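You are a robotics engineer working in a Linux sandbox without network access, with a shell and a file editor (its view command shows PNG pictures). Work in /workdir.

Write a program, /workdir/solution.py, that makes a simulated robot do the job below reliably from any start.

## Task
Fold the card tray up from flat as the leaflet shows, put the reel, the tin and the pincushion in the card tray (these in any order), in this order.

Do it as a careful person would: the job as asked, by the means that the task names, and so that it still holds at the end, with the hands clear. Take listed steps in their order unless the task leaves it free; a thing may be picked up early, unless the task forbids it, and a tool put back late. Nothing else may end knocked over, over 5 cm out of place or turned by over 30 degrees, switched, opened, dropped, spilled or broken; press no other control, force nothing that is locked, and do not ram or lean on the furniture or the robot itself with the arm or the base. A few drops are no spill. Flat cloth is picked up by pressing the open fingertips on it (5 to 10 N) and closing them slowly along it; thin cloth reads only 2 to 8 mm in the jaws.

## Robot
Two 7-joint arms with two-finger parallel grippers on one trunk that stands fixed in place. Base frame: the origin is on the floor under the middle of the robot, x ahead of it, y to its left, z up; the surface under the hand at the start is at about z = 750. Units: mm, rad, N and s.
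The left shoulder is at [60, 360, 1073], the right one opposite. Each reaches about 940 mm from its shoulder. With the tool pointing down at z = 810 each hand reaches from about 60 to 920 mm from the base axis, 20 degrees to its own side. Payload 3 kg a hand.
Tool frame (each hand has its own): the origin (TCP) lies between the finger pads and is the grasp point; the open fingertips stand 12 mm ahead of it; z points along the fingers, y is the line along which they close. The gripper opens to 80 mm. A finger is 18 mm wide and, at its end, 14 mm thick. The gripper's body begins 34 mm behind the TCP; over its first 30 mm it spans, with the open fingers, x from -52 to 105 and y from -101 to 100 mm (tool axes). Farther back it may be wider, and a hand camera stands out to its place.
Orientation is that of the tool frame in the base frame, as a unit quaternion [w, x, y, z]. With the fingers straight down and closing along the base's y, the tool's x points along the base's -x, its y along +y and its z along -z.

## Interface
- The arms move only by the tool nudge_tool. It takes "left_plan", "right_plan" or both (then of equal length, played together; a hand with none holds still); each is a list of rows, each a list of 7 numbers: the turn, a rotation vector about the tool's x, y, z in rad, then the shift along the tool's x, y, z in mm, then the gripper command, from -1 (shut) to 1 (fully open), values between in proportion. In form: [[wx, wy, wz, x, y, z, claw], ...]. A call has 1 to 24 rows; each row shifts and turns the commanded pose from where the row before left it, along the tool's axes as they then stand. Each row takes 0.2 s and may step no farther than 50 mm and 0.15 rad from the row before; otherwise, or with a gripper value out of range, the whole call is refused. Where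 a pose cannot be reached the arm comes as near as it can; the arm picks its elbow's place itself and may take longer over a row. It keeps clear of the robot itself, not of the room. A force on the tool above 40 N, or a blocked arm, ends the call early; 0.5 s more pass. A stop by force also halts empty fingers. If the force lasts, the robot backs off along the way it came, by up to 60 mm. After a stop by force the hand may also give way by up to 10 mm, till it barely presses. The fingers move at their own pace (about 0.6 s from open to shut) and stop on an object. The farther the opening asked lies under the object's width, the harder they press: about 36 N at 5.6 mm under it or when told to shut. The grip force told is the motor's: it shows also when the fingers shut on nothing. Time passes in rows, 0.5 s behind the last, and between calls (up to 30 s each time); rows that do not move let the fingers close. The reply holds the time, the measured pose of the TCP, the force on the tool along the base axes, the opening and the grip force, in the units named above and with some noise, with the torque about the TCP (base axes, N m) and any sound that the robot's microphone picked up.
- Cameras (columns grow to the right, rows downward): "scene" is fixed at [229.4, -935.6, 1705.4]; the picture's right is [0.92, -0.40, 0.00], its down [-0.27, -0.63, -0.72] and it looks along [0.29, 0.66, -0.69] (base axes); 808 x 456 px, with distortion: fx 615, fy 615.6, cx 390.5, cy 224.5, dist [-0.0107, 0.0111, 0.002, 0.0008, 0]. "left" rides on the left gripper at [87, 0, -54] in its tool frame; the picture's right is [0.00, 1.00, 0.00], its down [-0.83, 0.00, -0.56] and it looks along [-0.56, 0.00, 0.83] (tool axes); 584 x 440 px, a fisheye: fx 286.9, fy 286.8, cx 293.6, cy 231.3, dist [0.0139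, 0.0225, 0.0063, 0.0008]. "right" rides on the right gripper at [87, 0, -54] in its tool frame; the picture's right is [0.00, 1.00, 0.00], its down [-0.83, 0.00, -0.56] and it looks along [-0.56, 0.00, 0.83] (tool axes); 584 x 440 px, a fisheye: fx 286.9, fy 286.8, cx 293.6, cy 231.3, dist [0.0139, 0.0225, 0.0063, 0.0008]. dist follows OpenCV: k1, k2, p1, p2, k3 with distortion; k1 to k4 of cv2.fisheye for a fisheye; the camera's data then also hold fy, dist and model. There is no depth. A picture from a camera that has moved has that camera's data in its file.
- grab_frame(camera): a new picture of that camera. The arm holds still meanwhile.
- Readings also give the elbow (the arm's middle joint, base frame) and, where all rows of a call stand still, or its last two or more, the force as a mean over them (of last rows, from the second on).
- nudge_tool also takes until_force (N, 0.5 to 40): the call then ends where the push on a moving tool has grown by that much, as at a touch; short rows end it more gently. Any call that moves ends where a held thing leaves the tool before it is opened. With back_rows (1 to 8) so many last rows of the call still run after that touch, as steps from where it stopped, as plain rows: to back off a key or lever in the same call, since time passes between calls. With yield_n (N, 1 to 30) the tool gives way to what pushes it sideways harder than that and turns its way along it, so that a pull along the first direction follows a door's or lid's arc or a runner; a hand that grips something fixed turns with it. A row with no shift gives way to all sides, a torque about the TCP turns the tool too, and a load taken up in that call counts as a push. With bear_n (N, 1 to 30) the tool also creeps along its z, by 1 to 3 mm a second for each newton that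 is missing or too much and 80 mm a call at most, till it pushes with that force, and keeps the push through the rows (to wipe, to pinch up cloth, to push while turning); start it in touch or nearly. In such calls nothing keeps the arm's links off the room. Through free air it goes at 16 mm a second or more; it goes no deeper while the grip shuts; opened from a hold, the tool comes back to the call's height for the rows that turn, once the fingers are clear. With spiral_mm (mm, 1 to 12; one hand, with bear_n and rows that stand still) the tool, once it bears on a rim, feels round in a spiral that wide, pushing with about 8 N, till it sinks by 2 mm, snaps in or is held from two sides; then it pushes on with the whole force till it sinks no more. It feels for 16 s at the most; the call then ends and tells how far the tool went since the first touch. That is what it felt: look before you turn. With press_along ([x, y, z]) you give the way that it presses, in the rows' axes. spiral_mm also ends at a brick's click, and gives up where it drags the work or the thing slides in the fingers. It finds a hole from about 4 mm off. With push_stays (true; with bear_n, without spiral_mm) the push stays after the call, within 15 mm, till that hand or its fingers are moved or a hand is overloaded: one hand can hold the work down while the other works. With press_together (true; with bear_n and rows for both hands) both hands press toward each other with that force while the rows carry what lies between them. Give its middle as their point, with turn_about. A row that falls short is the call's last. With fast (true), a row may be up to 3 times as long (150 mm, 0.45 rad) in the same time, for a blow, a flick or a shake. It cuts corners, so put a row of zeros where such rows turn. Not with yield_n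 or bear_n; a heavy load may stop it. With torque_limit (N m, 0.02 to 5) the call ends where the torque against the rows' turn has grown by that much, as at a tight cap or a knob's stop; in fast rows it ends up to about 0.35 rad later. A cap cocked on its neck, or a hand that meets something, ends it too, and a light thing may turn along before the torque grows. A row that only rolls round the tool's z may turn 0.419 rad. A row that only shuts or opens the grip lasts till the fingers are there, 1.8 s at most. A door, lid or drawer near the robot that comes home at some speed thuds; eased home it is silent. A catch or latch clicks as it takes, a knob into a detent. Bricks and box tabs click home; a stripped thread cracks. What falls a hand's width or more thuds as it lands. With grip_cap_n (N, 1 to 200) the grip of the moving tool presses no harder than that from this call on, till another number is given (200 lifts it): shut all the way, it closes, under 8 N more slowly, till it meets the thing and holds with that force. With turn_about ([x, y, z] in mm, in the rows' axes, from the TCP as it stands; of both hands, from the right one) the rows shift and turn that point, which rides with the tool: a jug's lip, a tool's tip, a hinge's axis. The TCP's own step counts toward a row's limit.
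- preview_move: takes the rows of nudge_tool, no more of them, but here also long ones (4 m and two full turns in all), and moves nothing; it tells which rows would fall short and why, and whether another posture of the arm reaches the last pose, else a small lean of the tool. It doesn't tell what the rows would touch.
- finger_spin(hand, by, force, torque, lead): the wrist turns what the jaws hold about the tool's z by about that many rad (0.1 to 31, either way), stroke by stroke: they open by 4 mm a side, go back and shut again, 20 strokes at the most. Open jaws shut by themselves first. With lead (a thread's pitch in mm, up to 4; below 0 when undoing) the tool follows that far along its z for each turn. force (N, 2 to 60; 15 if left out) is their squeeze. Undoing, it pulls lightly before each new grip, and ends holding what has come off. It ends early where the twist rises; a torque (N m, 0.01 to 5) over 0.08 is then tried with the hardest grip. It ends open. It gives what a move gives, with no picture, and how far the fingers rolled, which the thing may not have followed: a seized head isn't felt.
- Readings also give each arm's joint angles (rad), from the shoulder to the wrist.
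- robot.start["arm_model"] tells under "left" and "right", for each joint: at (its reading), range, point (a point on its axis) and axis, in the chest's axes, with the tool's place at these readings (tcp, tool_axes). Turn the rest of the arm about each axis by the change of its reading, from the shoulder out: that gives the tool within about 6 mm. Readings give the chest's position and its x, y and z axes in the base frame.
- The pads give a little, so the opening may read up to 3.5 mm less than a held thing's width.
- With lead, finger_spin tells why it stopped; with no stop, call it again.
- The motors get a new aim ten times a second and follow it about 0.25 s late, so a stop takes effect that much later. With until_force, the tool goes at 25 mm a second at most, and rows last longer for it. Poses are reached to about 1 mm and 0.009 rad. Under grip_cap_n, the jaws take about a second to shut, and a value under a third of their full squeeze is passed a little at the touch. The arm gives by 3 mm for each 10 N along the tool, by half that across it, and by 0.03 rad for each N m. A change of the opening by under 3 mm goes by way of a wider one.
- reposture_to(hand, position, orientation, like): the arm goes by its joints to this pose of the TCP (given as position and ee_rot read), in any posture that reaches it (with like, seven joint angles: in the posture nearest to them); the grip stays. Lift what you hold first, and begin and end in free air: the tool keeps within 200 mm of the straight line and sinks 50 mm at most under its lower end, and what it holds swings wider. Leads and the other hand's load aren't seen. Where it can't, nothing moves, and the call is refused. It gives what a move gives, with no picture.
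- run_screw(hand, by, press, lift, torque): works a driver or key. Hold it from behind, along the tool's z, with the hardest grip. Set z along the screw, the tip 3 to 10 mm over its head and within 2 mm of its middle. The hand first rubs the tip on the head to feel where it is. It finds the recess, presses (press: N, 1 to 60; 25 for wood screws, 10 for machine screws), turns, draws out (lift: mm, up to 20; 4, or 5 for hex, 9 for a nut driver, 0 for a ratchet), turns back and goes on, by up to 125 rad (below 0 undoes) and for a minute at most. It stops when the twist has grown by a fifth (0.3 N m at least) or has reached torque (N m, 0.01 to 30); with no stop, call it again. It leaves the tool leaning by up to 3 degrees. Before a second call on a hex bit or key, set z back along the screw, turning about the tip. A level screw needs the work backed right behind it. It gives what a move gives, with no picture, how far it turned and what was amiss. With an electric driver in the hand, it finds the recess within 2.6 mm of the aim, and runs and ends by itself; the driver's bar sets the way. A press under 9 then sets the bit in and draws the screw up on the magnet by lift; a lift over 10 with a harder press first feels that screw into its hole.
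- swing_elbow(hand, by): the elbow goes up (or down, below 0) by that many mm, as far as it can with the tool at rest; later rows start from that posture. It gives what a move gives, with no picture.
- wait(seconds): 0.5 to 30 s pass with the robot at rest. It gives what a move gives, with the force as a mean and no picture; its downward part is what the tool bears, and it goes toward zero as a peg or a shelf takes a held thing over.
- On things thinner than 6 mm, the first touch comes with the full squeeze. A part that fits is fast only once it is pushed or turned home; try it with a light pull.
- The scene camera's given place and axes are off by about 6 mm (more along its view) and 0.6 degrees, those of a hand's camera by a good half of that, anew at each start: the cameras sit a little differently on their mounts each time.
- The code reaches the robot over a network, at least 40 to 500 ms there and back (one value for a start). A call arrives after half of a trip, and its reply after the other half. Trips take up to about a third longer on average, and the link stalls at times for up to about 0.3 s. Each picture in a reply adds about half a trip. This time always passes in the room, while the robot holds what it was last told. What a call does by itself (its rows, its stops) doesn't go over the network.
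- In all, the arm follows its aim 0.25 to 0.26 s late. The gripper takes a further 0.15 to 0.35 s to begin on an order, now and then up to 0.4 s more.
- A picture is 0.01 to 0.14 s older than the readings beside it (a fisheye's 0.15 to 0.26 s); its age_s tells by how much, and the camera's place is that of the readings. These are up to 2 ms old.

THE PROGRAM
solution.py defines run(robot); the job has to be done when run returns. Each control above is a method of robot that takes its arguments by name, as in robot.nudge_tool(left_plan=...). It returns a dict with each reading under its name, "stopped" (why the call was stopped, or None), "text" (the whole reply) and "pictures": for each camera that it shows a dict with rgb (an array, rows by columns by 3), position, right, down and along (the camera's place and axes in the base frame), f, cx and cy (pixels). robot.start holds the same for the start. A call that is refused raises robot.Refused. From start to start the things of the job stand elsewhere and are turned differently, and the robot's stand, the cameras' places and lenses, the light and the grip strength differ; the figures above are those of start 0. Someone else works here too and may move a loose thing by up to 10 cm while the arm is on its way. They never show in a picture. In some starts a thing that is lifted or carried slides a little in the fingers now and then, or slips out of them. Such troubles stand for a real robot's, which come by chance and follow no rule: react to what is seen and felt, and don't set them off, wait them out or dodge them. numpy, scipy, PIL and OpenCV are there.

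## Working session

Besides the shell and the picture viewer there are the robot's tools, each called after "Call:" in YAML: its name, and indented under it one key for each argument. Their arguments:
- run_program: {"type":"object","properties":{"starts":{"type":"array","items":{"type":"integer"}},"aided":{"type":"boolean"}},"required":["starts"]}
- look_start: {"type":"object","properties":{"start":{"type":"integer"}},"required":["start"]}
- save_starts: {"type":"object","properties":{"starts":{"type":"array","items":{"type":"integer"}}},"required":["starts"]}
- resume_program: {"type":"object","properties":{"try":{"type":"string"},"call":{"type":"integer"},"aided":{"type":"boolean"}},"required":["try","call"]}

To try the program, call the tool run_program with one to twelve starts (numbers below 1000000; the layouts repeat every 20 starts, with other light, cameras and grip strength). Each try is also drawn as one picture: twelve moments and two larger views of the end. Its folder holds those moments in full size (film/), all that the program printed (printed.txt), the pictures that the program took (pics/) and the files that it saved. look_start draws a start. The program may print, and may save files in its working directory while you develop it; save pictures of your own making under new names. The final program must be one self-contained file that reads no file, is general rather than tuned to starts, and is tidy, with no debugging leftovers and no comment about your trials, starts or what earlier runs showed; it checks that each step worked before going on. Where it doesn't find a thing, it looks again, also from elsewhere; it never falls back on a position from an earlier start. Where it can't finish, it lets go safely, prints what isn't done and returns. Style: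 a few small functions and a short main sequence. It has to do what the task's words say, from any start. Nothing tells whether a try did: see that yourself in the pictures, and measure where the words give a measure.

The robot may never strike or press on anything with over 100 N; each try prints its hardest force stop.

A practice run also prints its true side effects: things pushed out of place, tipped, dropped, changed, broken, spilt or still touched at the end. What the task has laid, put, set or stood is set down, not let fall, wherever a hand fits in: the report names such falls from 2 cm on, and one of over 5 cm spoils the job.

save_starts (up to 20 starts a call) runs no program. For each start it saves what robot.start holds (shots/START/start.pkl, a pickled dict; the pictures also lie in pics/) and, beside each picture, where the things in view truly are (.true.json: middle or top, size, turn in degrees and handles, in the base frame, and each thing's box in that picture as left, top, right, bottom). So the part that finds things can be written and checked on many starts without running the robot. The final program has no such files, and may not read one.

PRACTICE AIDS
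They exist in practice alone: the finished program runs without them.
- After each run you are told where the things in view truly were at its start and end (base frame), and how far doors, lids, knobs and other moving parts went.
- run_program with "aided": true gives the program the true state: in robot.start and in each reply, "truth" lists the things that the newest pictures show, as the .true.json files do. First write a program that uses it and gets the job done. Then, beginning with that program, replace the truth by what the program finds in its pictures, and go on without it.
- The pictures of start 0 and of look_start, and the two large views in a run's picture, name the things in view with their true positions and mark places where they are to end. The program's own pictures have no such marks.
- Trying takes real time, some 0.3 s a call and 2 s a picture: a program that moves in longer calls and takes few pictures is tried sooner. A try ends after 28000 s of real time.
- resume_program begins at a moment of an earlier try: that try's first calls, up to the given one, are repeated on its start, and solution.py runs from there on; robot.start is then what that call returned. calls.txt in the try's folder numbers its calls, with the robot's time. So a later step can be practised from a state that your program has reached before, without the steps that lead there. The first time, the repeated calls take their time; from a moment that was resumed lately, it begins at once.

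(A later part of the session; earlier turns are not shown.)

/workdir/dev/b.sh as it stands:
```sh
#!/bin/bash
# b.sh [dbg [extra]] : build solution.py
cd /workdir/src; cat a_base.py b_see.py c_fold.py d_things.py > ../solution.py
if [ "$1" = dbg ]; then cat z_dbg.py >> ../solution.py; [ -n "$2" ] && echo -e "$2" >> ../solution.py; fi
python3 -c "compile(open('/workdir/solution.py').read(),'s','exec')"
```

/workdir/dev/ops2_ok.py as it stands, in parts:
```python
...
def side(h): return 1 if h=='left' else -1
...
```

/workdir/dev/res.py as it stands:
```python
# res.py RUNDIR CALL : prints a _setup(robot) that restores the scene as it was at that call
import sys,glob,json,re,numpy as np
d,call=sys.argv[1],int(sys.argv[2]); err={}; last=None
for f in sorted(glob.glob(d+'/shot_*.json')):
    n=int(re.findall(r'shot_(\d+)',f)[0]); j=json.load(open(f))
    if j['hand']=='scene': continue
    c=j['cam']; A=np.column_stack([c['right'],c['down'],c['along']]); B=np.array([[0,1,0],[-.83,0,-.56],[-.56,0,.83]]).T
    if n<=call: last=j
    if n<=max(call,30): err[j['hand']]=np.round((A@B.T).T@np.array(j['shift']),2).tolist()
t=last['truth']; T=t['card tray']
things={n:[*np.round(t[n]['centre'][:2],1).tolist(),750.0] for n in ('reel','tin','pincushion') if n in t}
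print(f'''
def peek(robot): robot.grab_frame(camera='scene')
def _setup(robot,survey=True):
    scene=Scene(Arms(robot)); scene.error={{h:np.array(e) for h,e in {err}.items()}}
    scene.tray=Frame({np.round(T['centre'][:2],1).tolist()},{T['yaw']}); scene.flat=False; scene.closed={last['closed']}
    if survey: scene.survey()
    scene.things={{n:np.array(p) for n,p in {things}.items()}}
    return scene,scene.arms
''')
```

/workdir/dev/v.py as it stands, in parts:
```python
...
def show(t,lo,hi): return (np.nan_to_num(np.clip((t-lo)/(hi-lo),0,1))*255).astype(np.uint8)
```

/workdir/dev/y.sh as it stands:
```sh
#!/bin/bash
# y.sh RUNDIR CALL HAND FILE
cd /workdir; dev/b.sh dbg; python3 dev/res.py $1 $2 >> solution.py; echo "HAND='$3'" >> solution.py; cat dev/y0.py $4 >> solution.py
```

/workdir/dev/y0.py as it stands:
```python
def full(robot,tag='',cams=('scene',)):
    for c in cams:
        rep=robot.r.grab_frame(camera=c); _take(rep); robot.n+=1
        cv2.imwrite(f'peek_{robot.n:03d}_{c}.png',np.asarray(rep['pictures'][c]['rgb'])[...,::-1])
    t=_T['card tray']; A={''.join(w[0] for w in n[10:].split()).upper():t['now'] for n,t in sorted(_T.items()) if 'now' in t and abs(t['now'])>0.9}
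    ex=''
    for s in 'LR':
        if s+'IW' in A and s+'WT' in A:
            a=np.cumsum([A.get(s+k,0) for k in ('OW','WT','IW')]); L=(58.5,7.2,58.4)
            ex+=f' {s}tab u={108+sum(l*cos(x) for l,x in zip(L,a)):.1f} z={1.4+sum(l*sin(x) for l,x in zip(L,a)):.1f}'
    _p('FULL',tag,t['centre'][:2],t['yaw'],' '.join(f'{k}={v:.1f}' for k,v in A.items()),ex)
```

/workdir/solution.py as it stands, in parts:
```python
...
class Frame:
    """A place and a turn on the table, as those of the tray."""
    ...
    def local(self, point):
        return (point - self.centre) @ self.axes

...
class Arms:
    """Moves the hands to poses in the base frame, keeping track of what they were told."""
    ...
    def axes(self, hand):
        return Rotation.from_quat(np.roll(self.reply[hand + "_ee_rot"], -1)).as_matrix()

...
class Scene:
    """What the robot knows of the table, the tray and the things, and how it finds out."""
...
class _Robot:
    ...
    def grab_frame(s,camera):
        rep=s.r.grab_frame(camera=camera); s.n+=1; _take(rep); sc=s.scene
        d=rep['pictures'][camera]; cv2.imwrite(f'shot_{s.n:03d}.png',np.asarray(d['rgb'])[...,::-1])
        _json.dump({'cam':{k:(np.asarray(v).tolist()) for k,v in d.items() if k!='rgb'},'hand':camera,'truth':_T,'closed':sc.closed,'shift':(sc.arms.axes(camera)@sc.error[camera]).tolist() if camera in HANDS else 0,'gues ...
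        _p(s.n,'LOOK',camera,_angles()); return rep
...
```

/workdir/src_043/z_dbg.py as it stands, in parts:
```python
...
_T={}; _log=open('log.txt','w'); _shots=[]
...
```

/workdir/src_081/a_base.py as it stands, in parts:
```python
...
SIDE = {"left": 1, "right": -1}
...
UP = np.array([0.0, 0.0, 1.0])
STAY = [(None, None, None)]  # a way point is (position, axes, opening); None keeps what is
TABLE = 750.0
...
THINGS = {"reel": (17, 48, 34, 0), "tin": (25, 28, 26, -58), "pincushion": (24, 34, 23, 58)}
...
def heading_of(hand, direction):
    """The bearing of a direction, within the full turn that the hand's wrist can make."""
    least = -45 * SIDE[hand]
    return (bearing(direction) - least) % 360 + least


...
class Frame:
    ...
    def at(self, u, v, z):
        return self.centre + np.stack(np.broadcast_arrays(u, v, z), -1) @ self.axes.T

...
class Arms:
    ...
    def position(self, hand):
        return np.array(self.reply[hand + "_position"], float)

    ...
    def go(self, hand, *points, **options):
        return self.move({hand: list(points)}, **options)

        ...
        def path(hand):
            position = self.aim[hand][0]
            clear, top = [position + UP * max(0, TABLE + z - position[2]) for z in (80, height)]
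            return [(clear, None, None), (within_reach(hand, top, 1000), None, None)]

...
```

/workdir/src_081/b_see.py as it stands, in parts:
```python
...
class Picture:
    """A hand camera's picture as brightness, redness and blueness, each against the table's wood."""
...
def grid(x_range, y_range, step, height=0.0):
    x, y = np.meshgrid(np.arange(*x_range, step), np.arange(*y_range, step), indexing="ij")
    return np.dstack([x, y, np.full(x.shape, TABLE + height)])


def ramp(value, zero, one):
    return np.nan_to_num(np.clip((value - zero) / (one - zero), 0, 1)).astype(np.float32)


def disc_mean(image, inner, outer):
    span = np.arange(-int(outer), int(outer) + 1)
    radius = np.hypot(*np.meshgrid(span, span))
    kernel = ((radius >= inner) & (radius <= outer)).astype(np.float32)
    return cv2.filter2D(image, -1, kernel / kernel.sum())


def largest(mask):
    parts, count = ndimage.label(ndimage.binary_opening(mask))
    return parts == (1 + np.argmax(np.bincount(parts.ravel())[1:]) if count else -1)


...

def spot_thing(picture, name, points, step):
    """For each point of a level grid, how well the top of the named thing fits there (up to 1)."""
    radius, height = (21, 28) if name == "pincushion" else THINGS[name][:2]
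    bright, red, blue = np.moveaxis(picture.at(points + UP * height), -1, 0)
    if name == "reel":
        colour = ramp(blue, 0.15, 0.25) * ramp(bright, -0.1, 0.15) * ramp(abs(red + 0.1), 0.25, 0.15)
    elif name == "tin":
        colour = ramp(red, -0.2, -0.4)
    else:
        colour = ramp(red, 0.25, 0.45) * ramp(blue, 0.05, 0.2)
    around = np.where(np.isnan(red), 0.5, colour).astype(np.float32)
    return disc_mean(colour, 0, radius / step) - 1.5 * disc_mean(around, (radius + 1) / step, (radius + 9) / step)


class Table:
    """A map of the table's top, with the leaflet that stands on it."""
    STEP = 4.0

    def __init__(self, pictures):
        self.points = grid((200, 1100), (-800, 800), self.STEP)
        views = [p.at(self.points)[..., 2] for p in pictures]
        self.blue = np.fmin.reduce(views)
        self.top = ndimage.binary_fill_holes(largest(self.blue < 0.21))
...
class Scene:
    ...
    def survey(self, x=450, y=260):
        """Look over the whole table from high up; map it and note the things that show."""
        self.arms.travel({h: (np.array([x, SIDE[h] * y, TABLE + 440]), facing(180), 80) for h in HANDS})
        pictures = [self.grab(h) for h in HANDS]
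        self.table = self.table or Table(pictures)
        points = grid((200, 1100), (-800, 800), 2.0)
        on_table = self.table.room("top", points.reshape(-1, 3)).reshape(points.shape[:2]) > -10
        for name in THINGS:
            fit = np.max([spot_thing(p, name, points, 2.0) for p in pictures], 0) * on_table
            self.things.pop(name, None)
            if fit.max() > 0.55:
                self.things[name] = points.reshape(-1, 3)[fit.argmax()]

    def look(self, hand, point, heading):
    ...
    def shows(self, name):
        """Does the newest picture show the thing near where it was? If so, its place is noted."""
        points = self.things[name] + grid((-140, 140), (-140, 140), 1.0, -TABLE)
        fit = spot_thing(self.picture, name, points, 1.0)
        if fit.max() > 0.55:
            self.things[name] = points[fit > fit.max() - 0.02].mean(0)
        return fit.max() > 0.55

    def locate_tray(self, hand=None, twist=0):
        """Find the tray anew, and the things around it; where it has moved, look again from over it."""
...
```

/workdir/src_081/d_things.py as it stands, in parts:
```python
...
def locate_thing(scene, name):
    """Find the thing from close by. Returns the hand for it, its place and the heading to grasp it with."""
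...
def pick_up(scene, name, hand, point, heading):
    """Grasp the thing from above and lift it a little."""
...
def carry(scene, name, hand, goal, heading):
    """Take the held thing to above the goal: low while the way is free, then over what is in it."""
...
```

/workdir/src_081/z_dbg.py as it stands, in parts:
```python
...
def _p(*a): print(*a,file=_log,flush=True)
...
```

View /tmp/v.png

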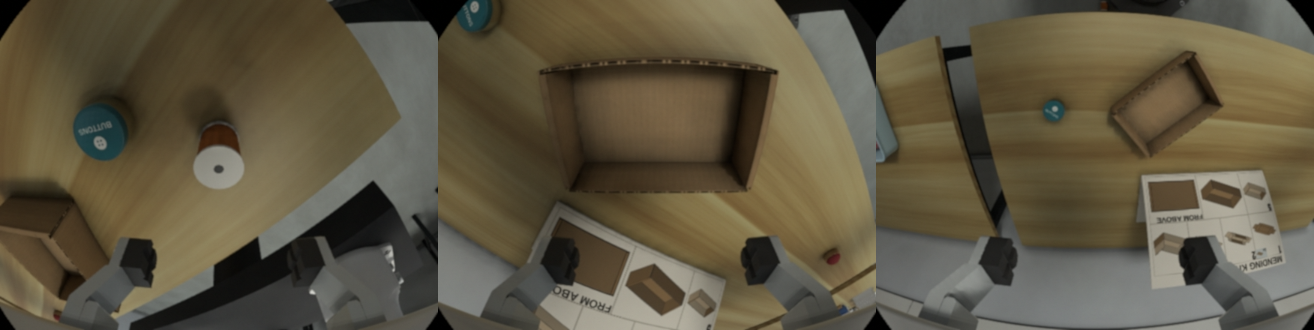

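```bash
cd /workdir && grep -nE "=====" -A1 runs/081_start14/log.txt | grep -A1 put_in | cut -c1-100; cat > dev/y1.py <<'EOF'
def _run0(robot):
    scene,arms=_setup(robot,True)
    tray=scene.locate_tray('right')
    for name,u,v in (('reel',0,-60),('tin',-55,60),('pincushion',55,-60)):
        hand,point,heading=locate_thing(scene,name)
        pick_up(scene,name,hand,point,heading)
        carry(scene,name,hand,tray.at(u,v,0),heading_of(hand,SIDE[hand]*tray.u))
        arms.go(hand,(None,None,80),*STAY*8,resume=2)
        scene.load=None
        scene.locate_tray(hand)
        _p(name,_T[name])
    scene.locate_tray('right',90)
    scene.survey()
EOF
c=$(grep -A1 "===== put_in \['reel'\]" runs/081_start14/log.txt | tail -1 | cut -d' ' -f1); echo $((c-1)); dev/y.sh runs/081_start14 $((c-1)) left dev/y1.py
```

```text
424:===== put_in ['reel'] t 562.1 {'reel': array([ 585., -400.]), 'tin': array([ 501.2, -315.6]), 'p
425-293 travel<look  l* p[ 314.4 -164.9  230.1] F[-0.5  0.5  0.3] w30.9 g0 | r* p[  0.    0.1 200.2]
--
457:===== put_in ['tin'] t 601.5 {'reel': array([568.8, -88.6]), 'tin': array([ 501.2, -315.6]), 'pi
458-315 travel<look  l p[ 316.7 -163.4  230.5] F[0.3 0.  0.7] w30.9 g0 | r* p[ -0.5  -0.3 200.6] F[-
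--
490:===== put_in ['pincushion'] t 637.3 {'reel': array([568.9, -88.3]), 'tin': array([ 603.7, -135.1
491-337 travel<look  l* p[ -1.7   2.  200. ] F[-1.1  1.  -0.3] w79.7 g0 | r* p[-234.1  269.7  230.3]
292
```

Call:
resume_program:
  try: "081_start14"
  call: 292
  aided: true

```text
start 14: the program crashed; ended at 652 s after 55 calls; force stops 0; side effects: kit reel was dropped, not set down; reel was let fall 6 cm into its place; tin was let fall 5 cm into its place; picture: runs/083_start14/film.png
truly, at the start (base frame, mm): card tray middle [574.0, -32.0, 751.0], turned 134.0 degrees; reel middle [596.0, -257.0, 774.0], turned -111.0 degrees; card tray inside top [571.0, -35.0, 753.0], turned 134.0 degrees; tin middle [501.0, -312.0, 764.0], turned -100.0 degrees; pincushion middle [547.0, 384.0, 767.0], turned 36.0 degrees; card tray right front ear middle [547.0, 130.0, 751.0], turned to 0.0 degrees (shut 90.0, open 0.0); card tray left back ear middle [601.0, -194.0, 751.0], turned to 0.0 degrees (shut 90.0, open 0.0); card tray back wall middle [505.0, -99.0, 751.0], turned to 0.0 degrees (shut 90.0, open 0.0); card tray right inner wall middle [433.0, 112.0, 751.0], turned to 0.0 degrees (shut 90.0, open 0.0); card tray right wall top middle [455.0, 89.0, 751.0], turned to 0.0 degrees (shut 90.0, open 0.0); card tray right outer wall middle [477.0, 66.0, 751.0], turned to 0.0 degrees (shut 90.0, open 0.0); card tray front wall middle [642.0, 35.0, 751.0], turned to 0.0 degrees (shut 90.0, open 0.0); card tray left outer wall middle [670.0, -130.0, 751.0], turned to 0.0 degrees (shut 90.0, open 0.0); card tray right back ear middle [412.0, -2.0, 751.0], turned to 0.0 degrees (shut 90.0, open 0.0); card tray left wall top middle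 [693.0, -153.0, 751.0], turned to 0.0 degrees (shut 90.0, open 0.0); card tray left inner wall middle [715.0, -176.0, 751.0], turned to 0.0 degrees (shut 90.0, open 0.0)
truly, at the end (base frame, mm): card tray middle [568.0, -90.0, 751.0], turned 128.0 degrees; reel middle [597.0, -68.0, 770.0], turned -52.0 degrees; card tray inside top [565.0, -93.0, 753.0], turned 128.0 degrees; tin middle [568.0, -161.0, 778.0], turned -55.0 degrees; pincushion middle [584.0, 105.0, 767.0], turned 32.0 degrees; card tray right wall top middle [503.0, -7.0, 810.0], turned to 81.8 degrees (shut 90.0, open 0.0); card tray right inner wall middle [505.0, -10.0, 782.0], turned to 97.4 degrees (shut 90.0, open 0.0); card tray right outer wall middle [501.0, -5.0, 781.0], turned to 89.6 degrees (shut 90.0, open 0.0); card tray front wall middle [622.0, -48.0, 781.0], turned to 85.5 degrees (shut 90.0, open 0.0); card tray right back ear middle [474.0, -30.0, 780.0], turned to 89.6 degrees (shut 90.0, open 0.0); card tray left wall top middle [633.0, -173.0, 810.0], turned to 79.0 degrees (shut 90.0, open 0.0); card tray back wall middle [516.0, -131.0, 781.0], turned to 89.4 degrees (shut 90.0, open 0.0); card tray left inner wall middle [631.0, -170.0, 782.0], turned to 100.1 degrees (shut 90.0, open 0.0); card tray left outer wall middle [635.0, -175.0, 781.0], turned to 89.6 degrees (shut 90.0, open 0.0); card tray left back ear middle [604.0, -196.0, 780.0], turned to 89.6 degrees (shut 90.0, open 0.0); leaflet middle [968.0, 30.0, 883.0], turned -89.0 degrees
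truly, parts that move: card tray right front ear turns from 90 (shut) to 0 (open) degrees: 0 at the start, -3.9 to 153.9 on the way, 89.5 at the end; card tray left back ear turns from 90 (shut) to 0 (open) degrees: 0 at the start, -5.4 to 156.8 on the way, 89.6 at the end; card tray back wall turns from 90 (shut) to 0 (open) degrees: 0 at the start, 0 to 139.5 on the way, 89.4 at the end; card tray right inner wall turns from 90 (shut) to 0 (open) degrees: 0 at the start, 0 to 135.6 on the way, 97.4 at the end; card tray right wall top turns from 90 (shut) to 0 (open) degrees: 0 at the start, 0 to 83.1 on the way, 81.8 at the end; card tray right outer wall turns from 90 (shut) to 0 (open) degrees: 0 at the start, 0 to 90.5 on the way, 89.6 at the end; card tray front wall turns from 90 (shut) to 0 (open) degrees: 0 at the start, 0 to 138.4 on the way, 85.5 at the end; card tray left outer wall turns from 90 (shut) to 0 (open) degrees: 0 at the start, 0 to 90.5 on the way, 89.6 at the end
Traceback (most recent call last):
  File "solution.py", line 1232, in run
    def run(robot): _run0(_Robot(robot))
                    ~~~~~^^^^^^^^^^^^^^^
  File "solution.py", line 1260, in _run0
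    carry(scene,name,hand,tray.at(u,v,0),heading_of(hand,SIDE[hand]*tray.u))
    ~~~~~^^^^^^^^^^^^^^^^^^^^^^^^^^^^^^^^^^^^^^^^^^^^^^^^^^^^^^^^^^^^^^^^^^^
  File "solution.py", line 1046, in carry
    arms.go(hand, pose(low / 2, 14), pose(low, 14), pose(low, height), pose((low + 1) / 2, height), pose(1, height),
    ~~~~~~~^^^^^^^^^^^^^^^^^^^^^^^^^^^^^^^^^^^^^^^^^^^^^^^^^^^^^^^^^^^^^^^^^^^^^^^^^^^^^^^^^^^^^^^^^^^^^^^^^^^^^^^^^
  File "solution.py", line 247, in go
    return self.move({hand: list(points)}, **options)
           ~~~~~~~~~^^^^^^^^^^^^^^^^^^^^^^^^^^^^^^^^^
  File "solution.py", line 239, in move
    expect(resume > 0, why)
    ~~~~~~^^^^^^^^^^^^^^^^^
  File "solution.py", line 44, in expect
    raise Trouble(otherwise)
<run_path>.Trouble: stopped in row 20 (left hand): the held thing left the tool; the commanded pose is now the measured one
```

```bash
cd /workdir && ls runs/080_start10/film runs/083_start14/film; grep -E "^(reel|tin)|LOOK|left the" runs/083_start14/log.txt | cut -c1-260 | tail -12; python3 -c "
import cv2,numpy as np,glob
f=sorted(glob.glob('runs/083_start14/shot_*.png')); print(f)
ims=[cv2.imread(i) for i in (f[-6],f[-3])]
cv2.imwrite('/tmp/v.png',np.hstack(ims))"
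```

```text
runs/080_start10/film:
00_0s.png
01_29s.png
02_47s.png
03_70s.png
04_94s.png
05_120s.png
06_143s.png
07_180s.png
08_229s.png
09_261s.png
10_265s.png
11_269s.png

runs/083_start14/film:
00_0s.png
01_29s.png
02_67s.png
03_93s.png
04_120s.png
05_149s.png
06_209s.png
07_263s.png
08_332s.png
09_412s.png
10_567s.png
11_652s.png
12 LOOK right BW=89 FW=85 LBE=89 LFE=89 LIW=100 LOW=89 LWT=79 RBE=89 RFE=89? RIW=97 ROW=89 RWT=81
15 LOOK right BW=89 FW=85 LBE=89 LFE=89 LIW=100 LOW=89 LWT=79 RBE=89 RFE=89? RIW=97 ROW=89 RWT=81
25 LOOK right BW=89 FW=85 LBE=89 LFE=89 LIW=100 LOW=89 LWT=79 RBE=89? RFE=89 RIW=97 ROW=89 RWT=81
reel {'name': 'reel', 'centre': [598.0, -68.0, 770.0], 'size': [34.0, 34.0, 48.0], 'yaw': -52.0, 'tilt': 90, 'foot_top_z': [747.0, 794.0]}
28 LOOK right BW=89 FW=85 LBE=89 LFE=89 LIW=100 LOW=89 LWT=79 RBE=89 RFE=89? RIW=97 ROW=89 RWT=81
31 LOOK right BW=89 FW=85 LBE=89 LFE=89 LIW=100 LOW=89 LWT=79 RBE=89 RFE=89? RIW=97 ROW=89 RWT=81
42 LOOK right BW=89 FW=85 LBE=89 LFE=89 LIW=100 LOW=89 LWT=79 RBE=89? RFE=89 RIW=97 ROW=89 RWT=81
tin {'name': 'tin', 'centre': [568.0, -161.0, 778.0], 'size': [50.0, 50.0, 28.0], 'yaw': -55.0, 'tilt': 87, 'foot_top_z': [742.0, 813.0]}
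46 LOOK left BW=89 FW=85 LBE=89 LFE=89 LIW=100 LOW=89 LWT=79 RBE=89? RFE=89 RIW=97 ROW=89 RWT=81
50 LOOK left BW=89 FW=85 LBE=89 LFE=89 LIW=100 LOW=89 LWT=79 RBE=89? RFE=89 RIW=97 ROW=89 RWT=81
55 carry<<module>  l* p[ 92.6 -87.4 100.8] F[-1.7  0.9 -1.2] w0.0 g30 | r p[ -0.7  -0.2 199.8] F[-0.2  0.3 -0.5] w79.5 g0 ['stopped in row 20 (left hand): the held thing left the tool; the commanded pose is now the measured one']
   TROUBLE stopped in row 20 (left hand): the held thing left the tool; the commanded pose is now the measured one
['runs/083_start14/shot_004.png', 'runs/083_start14/shot_006.png', 'runs/083_start14/shot_009.png', 'runs/083_start14/shot_012.png', 'runs/083_start14/shot_015.png', 'runs/083_start14/shot_025.png', 'runs/083_start14/shot_028.png', 'runs/083_start14/shot_031.png', 'runs/083_start14/shot_042.png', 'runs/083_start14/shot_046.png', 'runs/083_start14/shot_050.png']
```

View /tmp/v.png

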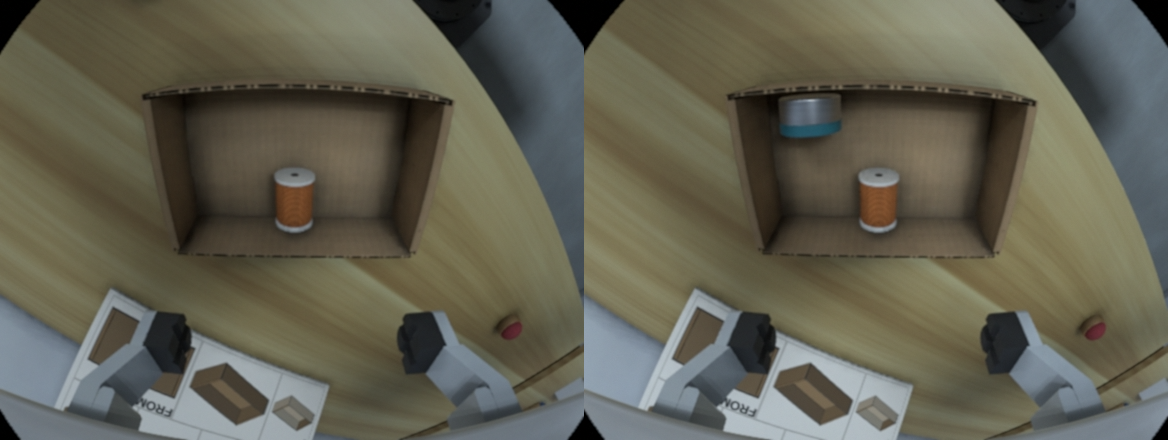

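```bash
cd /workdir && cat > dev/y1.py <<'EOF'
def _run0(robot):
    scene=Scene(Arms(robot)); arms=scene.arms; hand='right'; tray=scene.tray=Frame((490.4,-102.3),130.8); scene.closed=['left','right']
    scene.things={'reel':np.array([417.8,-400.5,750]),'tin':np.array([508.5,-354,750])}; name='reel'
    scene.table=type('T',(),{'room':lambda s,k,p:np.full(len(np.atleast_2d(p)),200.)})()
    arms.aim[hand]=(*arms.aim[hand][:2],0)
    go=arms.go
    def short(h,*pts,**k):
        _p([tray.local(p[0]) for p in pts if p[0] is not None],[round(heading_of(h,p[1][:,0])) for p in pts if p[0] is not None],heading_of(h,arms.axes(h)[:,0]))
        return go(h,*pts[:2],**k)
    arms.go=short
    try: carry(scene,name,hand,tray.at(0,0,0),heading_of(hand,SIDE[hand]*tray.u))
    except Trouble: pass
    for i in range(3):
        rep=robot.r.grab_frame(camera=hand); cv2.imwrite(f'peek{i}.png',np.asarray(rep['pictures'][hand]['rgb'])[...,::-1]); _p(rep['clock'],[t for t in rep['truth'] if t['name']=='reel'])
EOF
dev/b.sh dbg; cat dev/y1.py >> solution.py
```

```text
(no output)
```

Call:
resume_program:
  try: "082_start21"
  call: 342
  aided: true

```text
start 21: the program crashed; ended at 659 s after 2 calls; force stops 0; side effects: kit reel is still touched; picture: runs/084_start21/film.png
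truly, at the start (base frame, mm): card tray middle [509.0, 111.0, 751.0], turned -93.0 degrees; reel middle [375.0, -224.0, 774.0], turned 104.0 degrees; card tray inside top [513.0, 111.0, 753.0], turned -93.0 degrees; tin middle [366.0, -105.0, 764.0], turned 49.0 degrees; pincushion middle [448.0, 476.0, 767.0], turned -147.0 degrees; card tray left outer wall middle [516.0, 248.0, 751.0], turned to 0.0 degrees (shut 90.0, open 0.0); card tray left wall top middle [518.0, 281.0, 751.0], turned to 0.0 degrees (shut 90.0, open 0.0); card tray left inner wall middle [519.0, 312.0, 751.0], turned to 0.0 degrees (shut 90.0, open 0.0); card tray left front ear middle [422.0, 250.0, 751.0], turned to 0.0 degrees (shut 90.0, open 0.0); card tray right inner wall middle [498.0, -90.0, 751.0], turned to 0.0 degrees (shut 90.0, open 0.0); card tray right wall top middle [500.0, -59.0, 751.0], turned to 0.0 degrees (shut 90.0, open 0.0); card tray left back ear middle [610.0, 240.0, 751.0], turned to 0.0 degrees (shut 90.0, open 0.0); card tray right outer wall middle [501.0, -26.0, 751.0], turned to 0.0 degrees (shut 90.0, open 0.0); card tray right front ear middle [407.0, -19.0, 751.0], turned to 0.0 degrees (shut 90.0, open 0.0); card tray front wall middle [413.0, 116.0, 751.0], turned to 0.0 degrees (shut 90.0, open 0.0); card tray right back ear middle [596.0, -29.0, 751.0], turned to 0.0 degrees (shut 90.0, open 0.0)
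truly, at the end (base frame, mm): card tray middle [491.0, -102.0, 751.0], turned -49.0 degrees; reel middle [431.0, -366.0, 788.0], turned 104.0 degrees; card tray inside top [494.0, -100.0, 753.0], turned -49.0 degrees; tin middle [509.0, -355.0, 764.0], turned 49.0 degrees; pincushion middle [448.0, 476.0, 767.0], turned -147.0 degrees; card tray right front ear middle [532.0, -206.0, 780.0], turned to 89.6 degrees (shut 90.0, open 0.0); card tray front wall middle [441.0, -146.0, 781.0], turned to 89.4 degrees (shut 90.0, open 0.0); card tray right outer wall middle [562.0, -184.0, 781.0], turned to 89.6 degrees (shut 90.0, open 0.0); card tray right wall top middle [560.0, -182.0, 810.0], turned to 79.6 degrees (shut 90.0, open 0.0); card tray right inner wall middle [558.0, -179.0, 782.0], turned to 99.6 degrees (shut 90.0, open 0.0); card tray right back ear middle [589.0, -156.0, 781.0], turned to 89.6 degrees (shut 90.0, open 0.0); card tray left front ear middle [394.0, -47.0, 780.0], turned to 89.6 degrees (shut 90.0, open 0.0); card tray left back ear middle [452.0, 2.0, 781.0], turned to 89.5 degrees (shut 90.0, open 0.0); card tray back wall middle [543.0, -57.0, 781.0], turned to 85.9 degrees (shut 90.0, open 0.0); card tray left wall top middle [422.0, -23.0, 810.0], turned to 81.8 degrees (shut 90.0, open 0.0); card tray left inner wall middle [425.0, -26.0, 782.0], turned to 97.4 degrees (shut 90.0, open 0.0)
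truly, parts that move: card tray left outer wall turns from 90 (shut) to 0 (open) degrees: 0 at the start, 0 to 90.6 on the way, 89.6 at the end; card tray left wall top turns from 90 (shut) to 0 (open) degrees: 0 at the start, 0 to 83.1 on the way, 81.8 at the end; card tray left inner wall turns from 90 (shut) to 0 (open) degrees: 0 at the start, 0 to 136.9 on the way, 97.4 at the end; card tray left front ear turns from 90 (shut) to 0 (open) degrees: 0 at the start, -7.6 to 164.7 on the way, 89.6 at the end; card tray right inner wall turns from 90 (shut) to 0 (open) degrees: 0 at the start, 0 to 136.8 on the way, 99.6 at the end; card tray right wall top turns from 90 (shut) to 0 (open) degrees: 0 at the start, 0 to 81.3 on the way, 79.6 at the end; card tray left back ear turns from 90 (shut) to 0 (open) degrees: 0 at the start, -2.6 to 154.9 on the way, 89.5 at the end; card tray right outer wall turns from 90 (shut) to 0 (open) degrees: 0 at the start, -0.1 to 90.5 on the way, 89.6 at the end
Traceback (most recent call last):
  File "solution.py", line 1232, in run
    def run(robot): _run0(_Robot(robot))
                    ~~~~~^^^^^^^^^^^^^^^
  File "solution.py", line 1246, in _run0
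    rep=robot.r.grab_frame(camera=hand); cv2.imwrite(f'peek{i}.png',np.asarray(rep['pictures'][hand]['rgb'])[...,::-1]); _p(rep['clock'],[t for t in rep['truth'] if t['name']=='reel'])
                                                                                                                            ~~~^^^^^^^^^
KeyError: 'clock'
```

```bash
cd /workdir && dev/b.sh && cat > dev/orange.py <<'EOF'
import sys,glob,json,cv2,numpy as np
sys.path.insert(0,'/workdir'); import solution as S
np.set_printoptions(precision=2,suppress=True,linewidth=150)
def load(f):
    j=json.load(open(f)); d=dict(j['cam']); d['rgb']=cv2.imread(f[:-5]+'.png')[...,::-1]
    return j,S.Picture(d,np.array(j['shift']))
if __name__=='__main__':
  for run in sorted(glob.glob('runs/08[123]_*')+glob.glob('runs/079_*')):
    out=[]; other=[]
    for f in sorted(glob.glob(run+'/shot_*.json')):
        try: j,p=load(f)
        except Exception: continue
        t=p.tone; m=(t[...,1]>0.3)&(t[...,2]<0.0)
        m=cv2.erode(m.astype(np.uint8),np.ones((5,5),np.uint8))>0
        if m.sum()>60: out.append([*np.median(t[m],0),m.sum()])
    out=np.array(out)
    if len(out): print(run,len(out),np.percentile(out[:,1],[5,50,95]),np.percentile(out[:,2],[5,50,95]),np.percentile(out[:,0],[5,95]))
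  j,p=load('runs/083_start14/shot_042.json')
  for n,(x,y) in dict(thread=(294,205),thread2=(280,205),thread3=(308,205),flange=(294,173),floor=(350,160),dark=(200,200),wall=(180,170),wall2=(420,170),steel=(225,110),teal=(225,130)).items(): print(n,p.tone[y,x])
EOF
python3 dev/orange.py
```

```text
runs/079_start0 11 [0.38 0.41 0.43] [-0.43 -0.32 -0.3 ] [-0.88 -0.3 ]
runs/079_start10 33 [0.37 0.38 0.4 ] [-0.43 -0.38 -0.27] [-0.91 -0.35]
runs/079_start11 28 [0.4  0.41 0.42] [-0.48 -0.4  -0.36] [-0.99 -0.76]
runs/079_start14 7 [0.4  0.41 0.41] [-0.47 -0.4  -0.31] [-1.05 -0.69]
runs/079_start17 21 [0.39 0.4  0.42] [-0.49 -0.44 -0.27] [-0.98 -0.33]
runs/079_start18 15 [0.38 0.42 0.43] [-0.43 -0.39 -0.29] [-0.98 -0.4 ]
runs/081_start11 28 [0.39 0.4  0.43] [-0.48 -0.43 -0.29] [-1.01 -0.27]
runs/081_start14 20 [0.4  0.41 0.49] [-0.45 -0.32 -0.26] [-1.01 -0.29]
runs/081_start18 18 [0.38 0.4  0.43] [-0.46 -0.32 -0.27] [-0.89 -0.41]
runs/081_start19 14 [0.38 0.41 0.42] [-0.41 -0.32 -0.28] [-1.08 -0.33]
runs/081_start5 18 [0.39 0.41 0.47] [-0.42 -0.34 -0.26] [-0.91 -0.28]
runs/081_start6 26 [0.38 0.39 0.45] [-0.43 -0.41 -0.27] [-0.91 -0.39]
runs/082_start20 13 [0.4  0.41 0.46] [-0.48 -0.28 -0.25] [-1.12 -0.22]
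runs/082_start21 5 [0.42 0.44 0.45] [-0.43 -0.37 -0.37] [-0.97 -0.85]
runs/082_start22 21 [0.38 0.41 0.45] [-0.4  -0.35 -0.29] [-0.85 -0.38]
runs/082_start23 8 [0.39 0.41 0.44] [-0.38 -0.35 -0.29] [-0.89 -0.28]
runs/082_start24 31 [0.4  0.41 0.42] [-0.49 -0.46 -0.28] [-0.95 -0.36]
runs/082_start27 16 [0.38 0.41 0.43] [-0.4  -0.3  -0.28] [-0.96 -0.4 ]
runs/082_start28 17 [0.39 0.4  0.42] [-0.4  -0.28 -0.26] [-0.89 -0.29]
runs/082_start29 17 [0.38 0.4  0.42] [-0.42 -0.31 -0.26] [-0.9  -0.36]
runs/083_start14 6 [0.38 0.41 0.49] [-0.45 -0.28 -0.25] [-1.01 -0.28]
thread [-0.23  0.37 -0.24]
thread2 [-0.47  0.38 -0.24]
thread3 [-0.36  0.38 -0.23]
flange [-0.11 -0.08  0.26]
floor [0.14 0.03 0.07]
dark [-1.02  0.04  0.08]
wall [-0.81  0.13 -0.03]
wall2 [-0.51  0.11 -0.04]
steel [ 0.09 -0.15  0.36]
teal [-0.18 -0.81  0.43]
```

```bash
cd /workdir && python3 - <<'EOF'
p='src/b_see.py'; s=open(p).read()
a=s.index('def spot_thing'); b=s.index('class Table')
s=s[:a]+'''def spot_thing(picture, name, points, step, fallen):
    """For each point of a level grid, how well the named thing fits there (up to 1): its top, or else its side."""
    radius, height = (8, 20) if fallen else (21, 28) if name == "pincushion" else THINGS[name][:2]
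    bright, red, blue = np.moveaxis(picture.at(points + UP * height), -1, 0)
    if name == "reel" and fallen:
        colour = ramp(red, 0.2, 0.3) * ramp(blue, -0.05, -0.15)
    elif name == "reel":
        colour = ramp(blue, 0.15, 0.25) * ramp(bright, -0.1, 0.15) * ramp(abs(red + 0.1), 0.25, 0.15)
    elif name == "tin":
        colour = ramp(red, -0.2, -0.4)
    else:
        colour = ramp(red, 0.25, 0.45) * ramp(blue, 0.05, 0.2)
    around, rim = np.where(np.isnan(red), 0.5, colour).astype(np.float32), 30 if fallen else radius + 1
    return disc_mean(colour, 0, radius / step) - 1.5 * disc_mean(around, rim / step, (rim + 8) / step)


def find_thing(pictures, name, points, step, allowed=True):
    """The place on a level grid where the named thing stands or lies; None where it does not show."""
    for fallen in (False, True):
        fit = np.max([spot_thing(p, name, points, step, fallen) for p in pictures], 0) * allowed
        if fit.max() > 0.55:
            return points[largest(fit > fit.max() - (0.15 if fallen else 0.02), 0)].mean(0)
    return None


'''+s[b:]
s=s.replace('''def largest(mask):
    parts, count = ndimage.label(ndimage.binary_opening(mask))
''','''def largest(mask, trim=True):
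    parts, count = ndimage.label(ndimage.binary_opening(mask) if trim else mask)
''').replace("0.02), 0)]","0.02), trim=False)]")
s=s.replace('''        for name in THINGS:
            fit = np.max([spot_thing(p, name, points, 2.0) for p in pictures], 0) * on_table
            self.things.pop(name, None)
            if fit.max() > 0.55:
                self.things[name] = points.reshape(-1, 3)[fit.argmax()]
''','''        places = {name: find_thing(pictures, name, points, 2.0, on_table) for name in THINGS}
        self.things = {name: place for name, place in places.items() if place is not None}
''')
s=s.replace('''        points = self.things[name] + grid((-140, 140), (-140, 140), 1.0, -TABLE)
        fit = spot_thing(self.picture, name, points, 1.0)
        if fit.max() > 0.55:
            self.things[name] = points[fit > fit.max() - 0.02].mean(0)
        return fit.max() > 0.55
''','''        place = find_thing([self.picture], name, self.things[name] + grid((-140, 140), (-140, 140), 1.0, -TABLE), 1.0)
        if place is not None:
            self.things[name] = place
        return place is not None
''')
open(p,'w').write(s)
EOF
dev/b.sh; cat > dev/fallen.py <<'EOF'
import sys; sys.path.insert(0,'/workdir/dev')
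from orange import *
from multiprocessing import Pool
def one(f):
    out=[]
    try: j,p=load(f)
    except Exception: return out
    for n in S.THINGS:
        t=j['truth'].get(n)
        if not t: continue
        c=np.array([*t['centre'][:2],750.]); pts=c+S.grid((-140,140),(-140,140),1.0,-750)
        up=S.spot_thing(p,n,pts,1.0,False).max()
        r=S.find_thing([p],n,pts,1.0)
        if r is not None and (up<=0.55 or t.get('tilt')): out.append((f,n,round(float(up),2),round(float(S.spot_thing(p,n,pts,1.0,True).max()),2),(r-c)[:2].round(1),t.get('tilt'),t.get('old'),int(p.position[2]-750)))
    return out
if __name__=='__main__':
    fs=sorted(glob.glob('runs/08[13]_*/shot_*.json')+glob.glob('runs/079_*/shot_*.json'))
    R=[x for o in Pool(4).map(one,fs) for x in o]
    print(len(fs),len(R))
    for x in R:
        if x[5] or np.hypot(*x[4])>12: print(*x)
EOF
python3 dev/fallen.py | tail -40
```

```text
runs/081_start11/shot_155.json reel 0.0 0.72 [-6.2 22.7] 0 None 254
runs/081_start11/shot_158.json reel 0.0 0.72 [-7.6 25.8] 0 None 251
runs/081_start11/shot_180.json reel 0.0 0.72 [-6.4 22.9] 0 None 253
runs/081_start11/shot_183.json reel 0.0 0.72 [-7.1 24.8] 0 None 253
runs/081_start11/shot_236.json reel 0.0 0.72 [-7.  24.1] 0 None 253
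runs/081_start11/shot_239.json reel 0.0 0.72 [-7.4 25.2] 0 None 253
runs/081_start14/shot_008.json reel 0.07 0.8 [-5.7 11. ] 0 None 252
runs/081_start14/shot_011.json reel 0.07 0.92 [-5.9 10.5] 0 None 252
runs/081_start14/shot_015.json reel 0.07 0.86 [-8.3  9.2] 0 None 252
runs/081_start14/shot_019.json reel 0.51 0.95 [ 6.2 14. ] 0 None 253
runs/081_start14/shot_323.json reel 0.0 0.55 [  5.  -21.1] 0 None 178
runs/081_start18/shot_011.json reel 0.07 0.96 [-15.5   4.7] 0 None 252
runs/081_start18/shot_021.json reel 0.27 1.0 [-17.    7.5] 0 None 251
runs/081_start18/shot_024.json reel 0.19 1.0 [-21.9  11.3] 0 None 251
runs/081_start18/shot_063.json reel 0.0 0.66 [-26.1  39.1] 0 None 252
runs/081_start18/shot_329.json reel 0.48 1.0 [ -1.1 -17. ] 0 None 251
runs/081_start5/shot_355.json tin 0.01 0.68 [ -6.5 -13. ] 0 None 178
runs/081_start6/shot_012.json reel 0.0 0.71 [ 5.8 11.6] 0 None 253
runs/081_start6/shot_019.json reel 0.0 0.77 [ 6.9 16.4] 0 None 253
runs/081_start6/shot_023.json reel 0.0 0.63 [10.1 18.7] 0 None 247
runs/081_start6/shot_043.json tin 0.52 0.64 [-13.5  -8.5] 0 None 253
runs/081_start6/shot_077.json reel 0.0 0.63 [ 1.  31.7] 0 None 252
runs/081_start6/shot_080.json reel 0.0 0.63 [ 1.8 31.3] 0 None 252
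runs/081_start6/shot_095.json reel -0.0 0.63 [ 1.8 31.9] 0 None 253
runs/081_start6/shot_098.json reel -0.0 0.6 [-0.4 32.6] 0 None 252
runs/081_start6/shot_113.json reel 0.0 0.61 [-0.4 31.9] 0 None 251
runs/081_start6/shot_135.json reel -0.0 0.58 [ 0.1 36.2] 0 None 250
runs/081_start6/shot_152.json reel 0.0 0.61 [ 0.3 34.6] 0 None 254
runs/081_start6/shot_175.json reel 0.0 0.63 [-0.5 31.4] 0 None 254
runs/081_start6/shot_178.json reel -0.0 0.64 [-1.7 33.1] 0 None 252
runs/081_start6/shot_200.json reel 0.0 0.65 [-4.5 36.6] 0 None 254
runs/081_start6/shot_203.json reel 0.0 0.64 [-4.8 37.6] 0 None 255
runs/081_start6/shot_258.json reel 0.02 0.66 [-3.7 35.2] 0 None 253
runs/081_start6/shot_261.json reel 0.02 0.65 [-4.8 36.8] 0 None 253
runs/081_start6/shot_349.json reel 0.0 0.71 [ 2.  20.3] 0 None 176
runs/083_start14/shot_025.json reel 0.41 1.0 [6.8 5.7] 90 None 252
runs/083_start14/shot_028.json reel 0.46 0.96 [ 7.7 12.6] 90 None 252
runs/083_start14/shot_031.json reel 0.0 0.69 [  9.5 -10.7] 90 None 177
runs/083_start14/shot_042.json reel 0.4 1.0 [7.4 5.5] 90 None 253
runs/083_start14/shot_042.json tin 0.27 0.83 [16.6  6.8] 87 None 253
```

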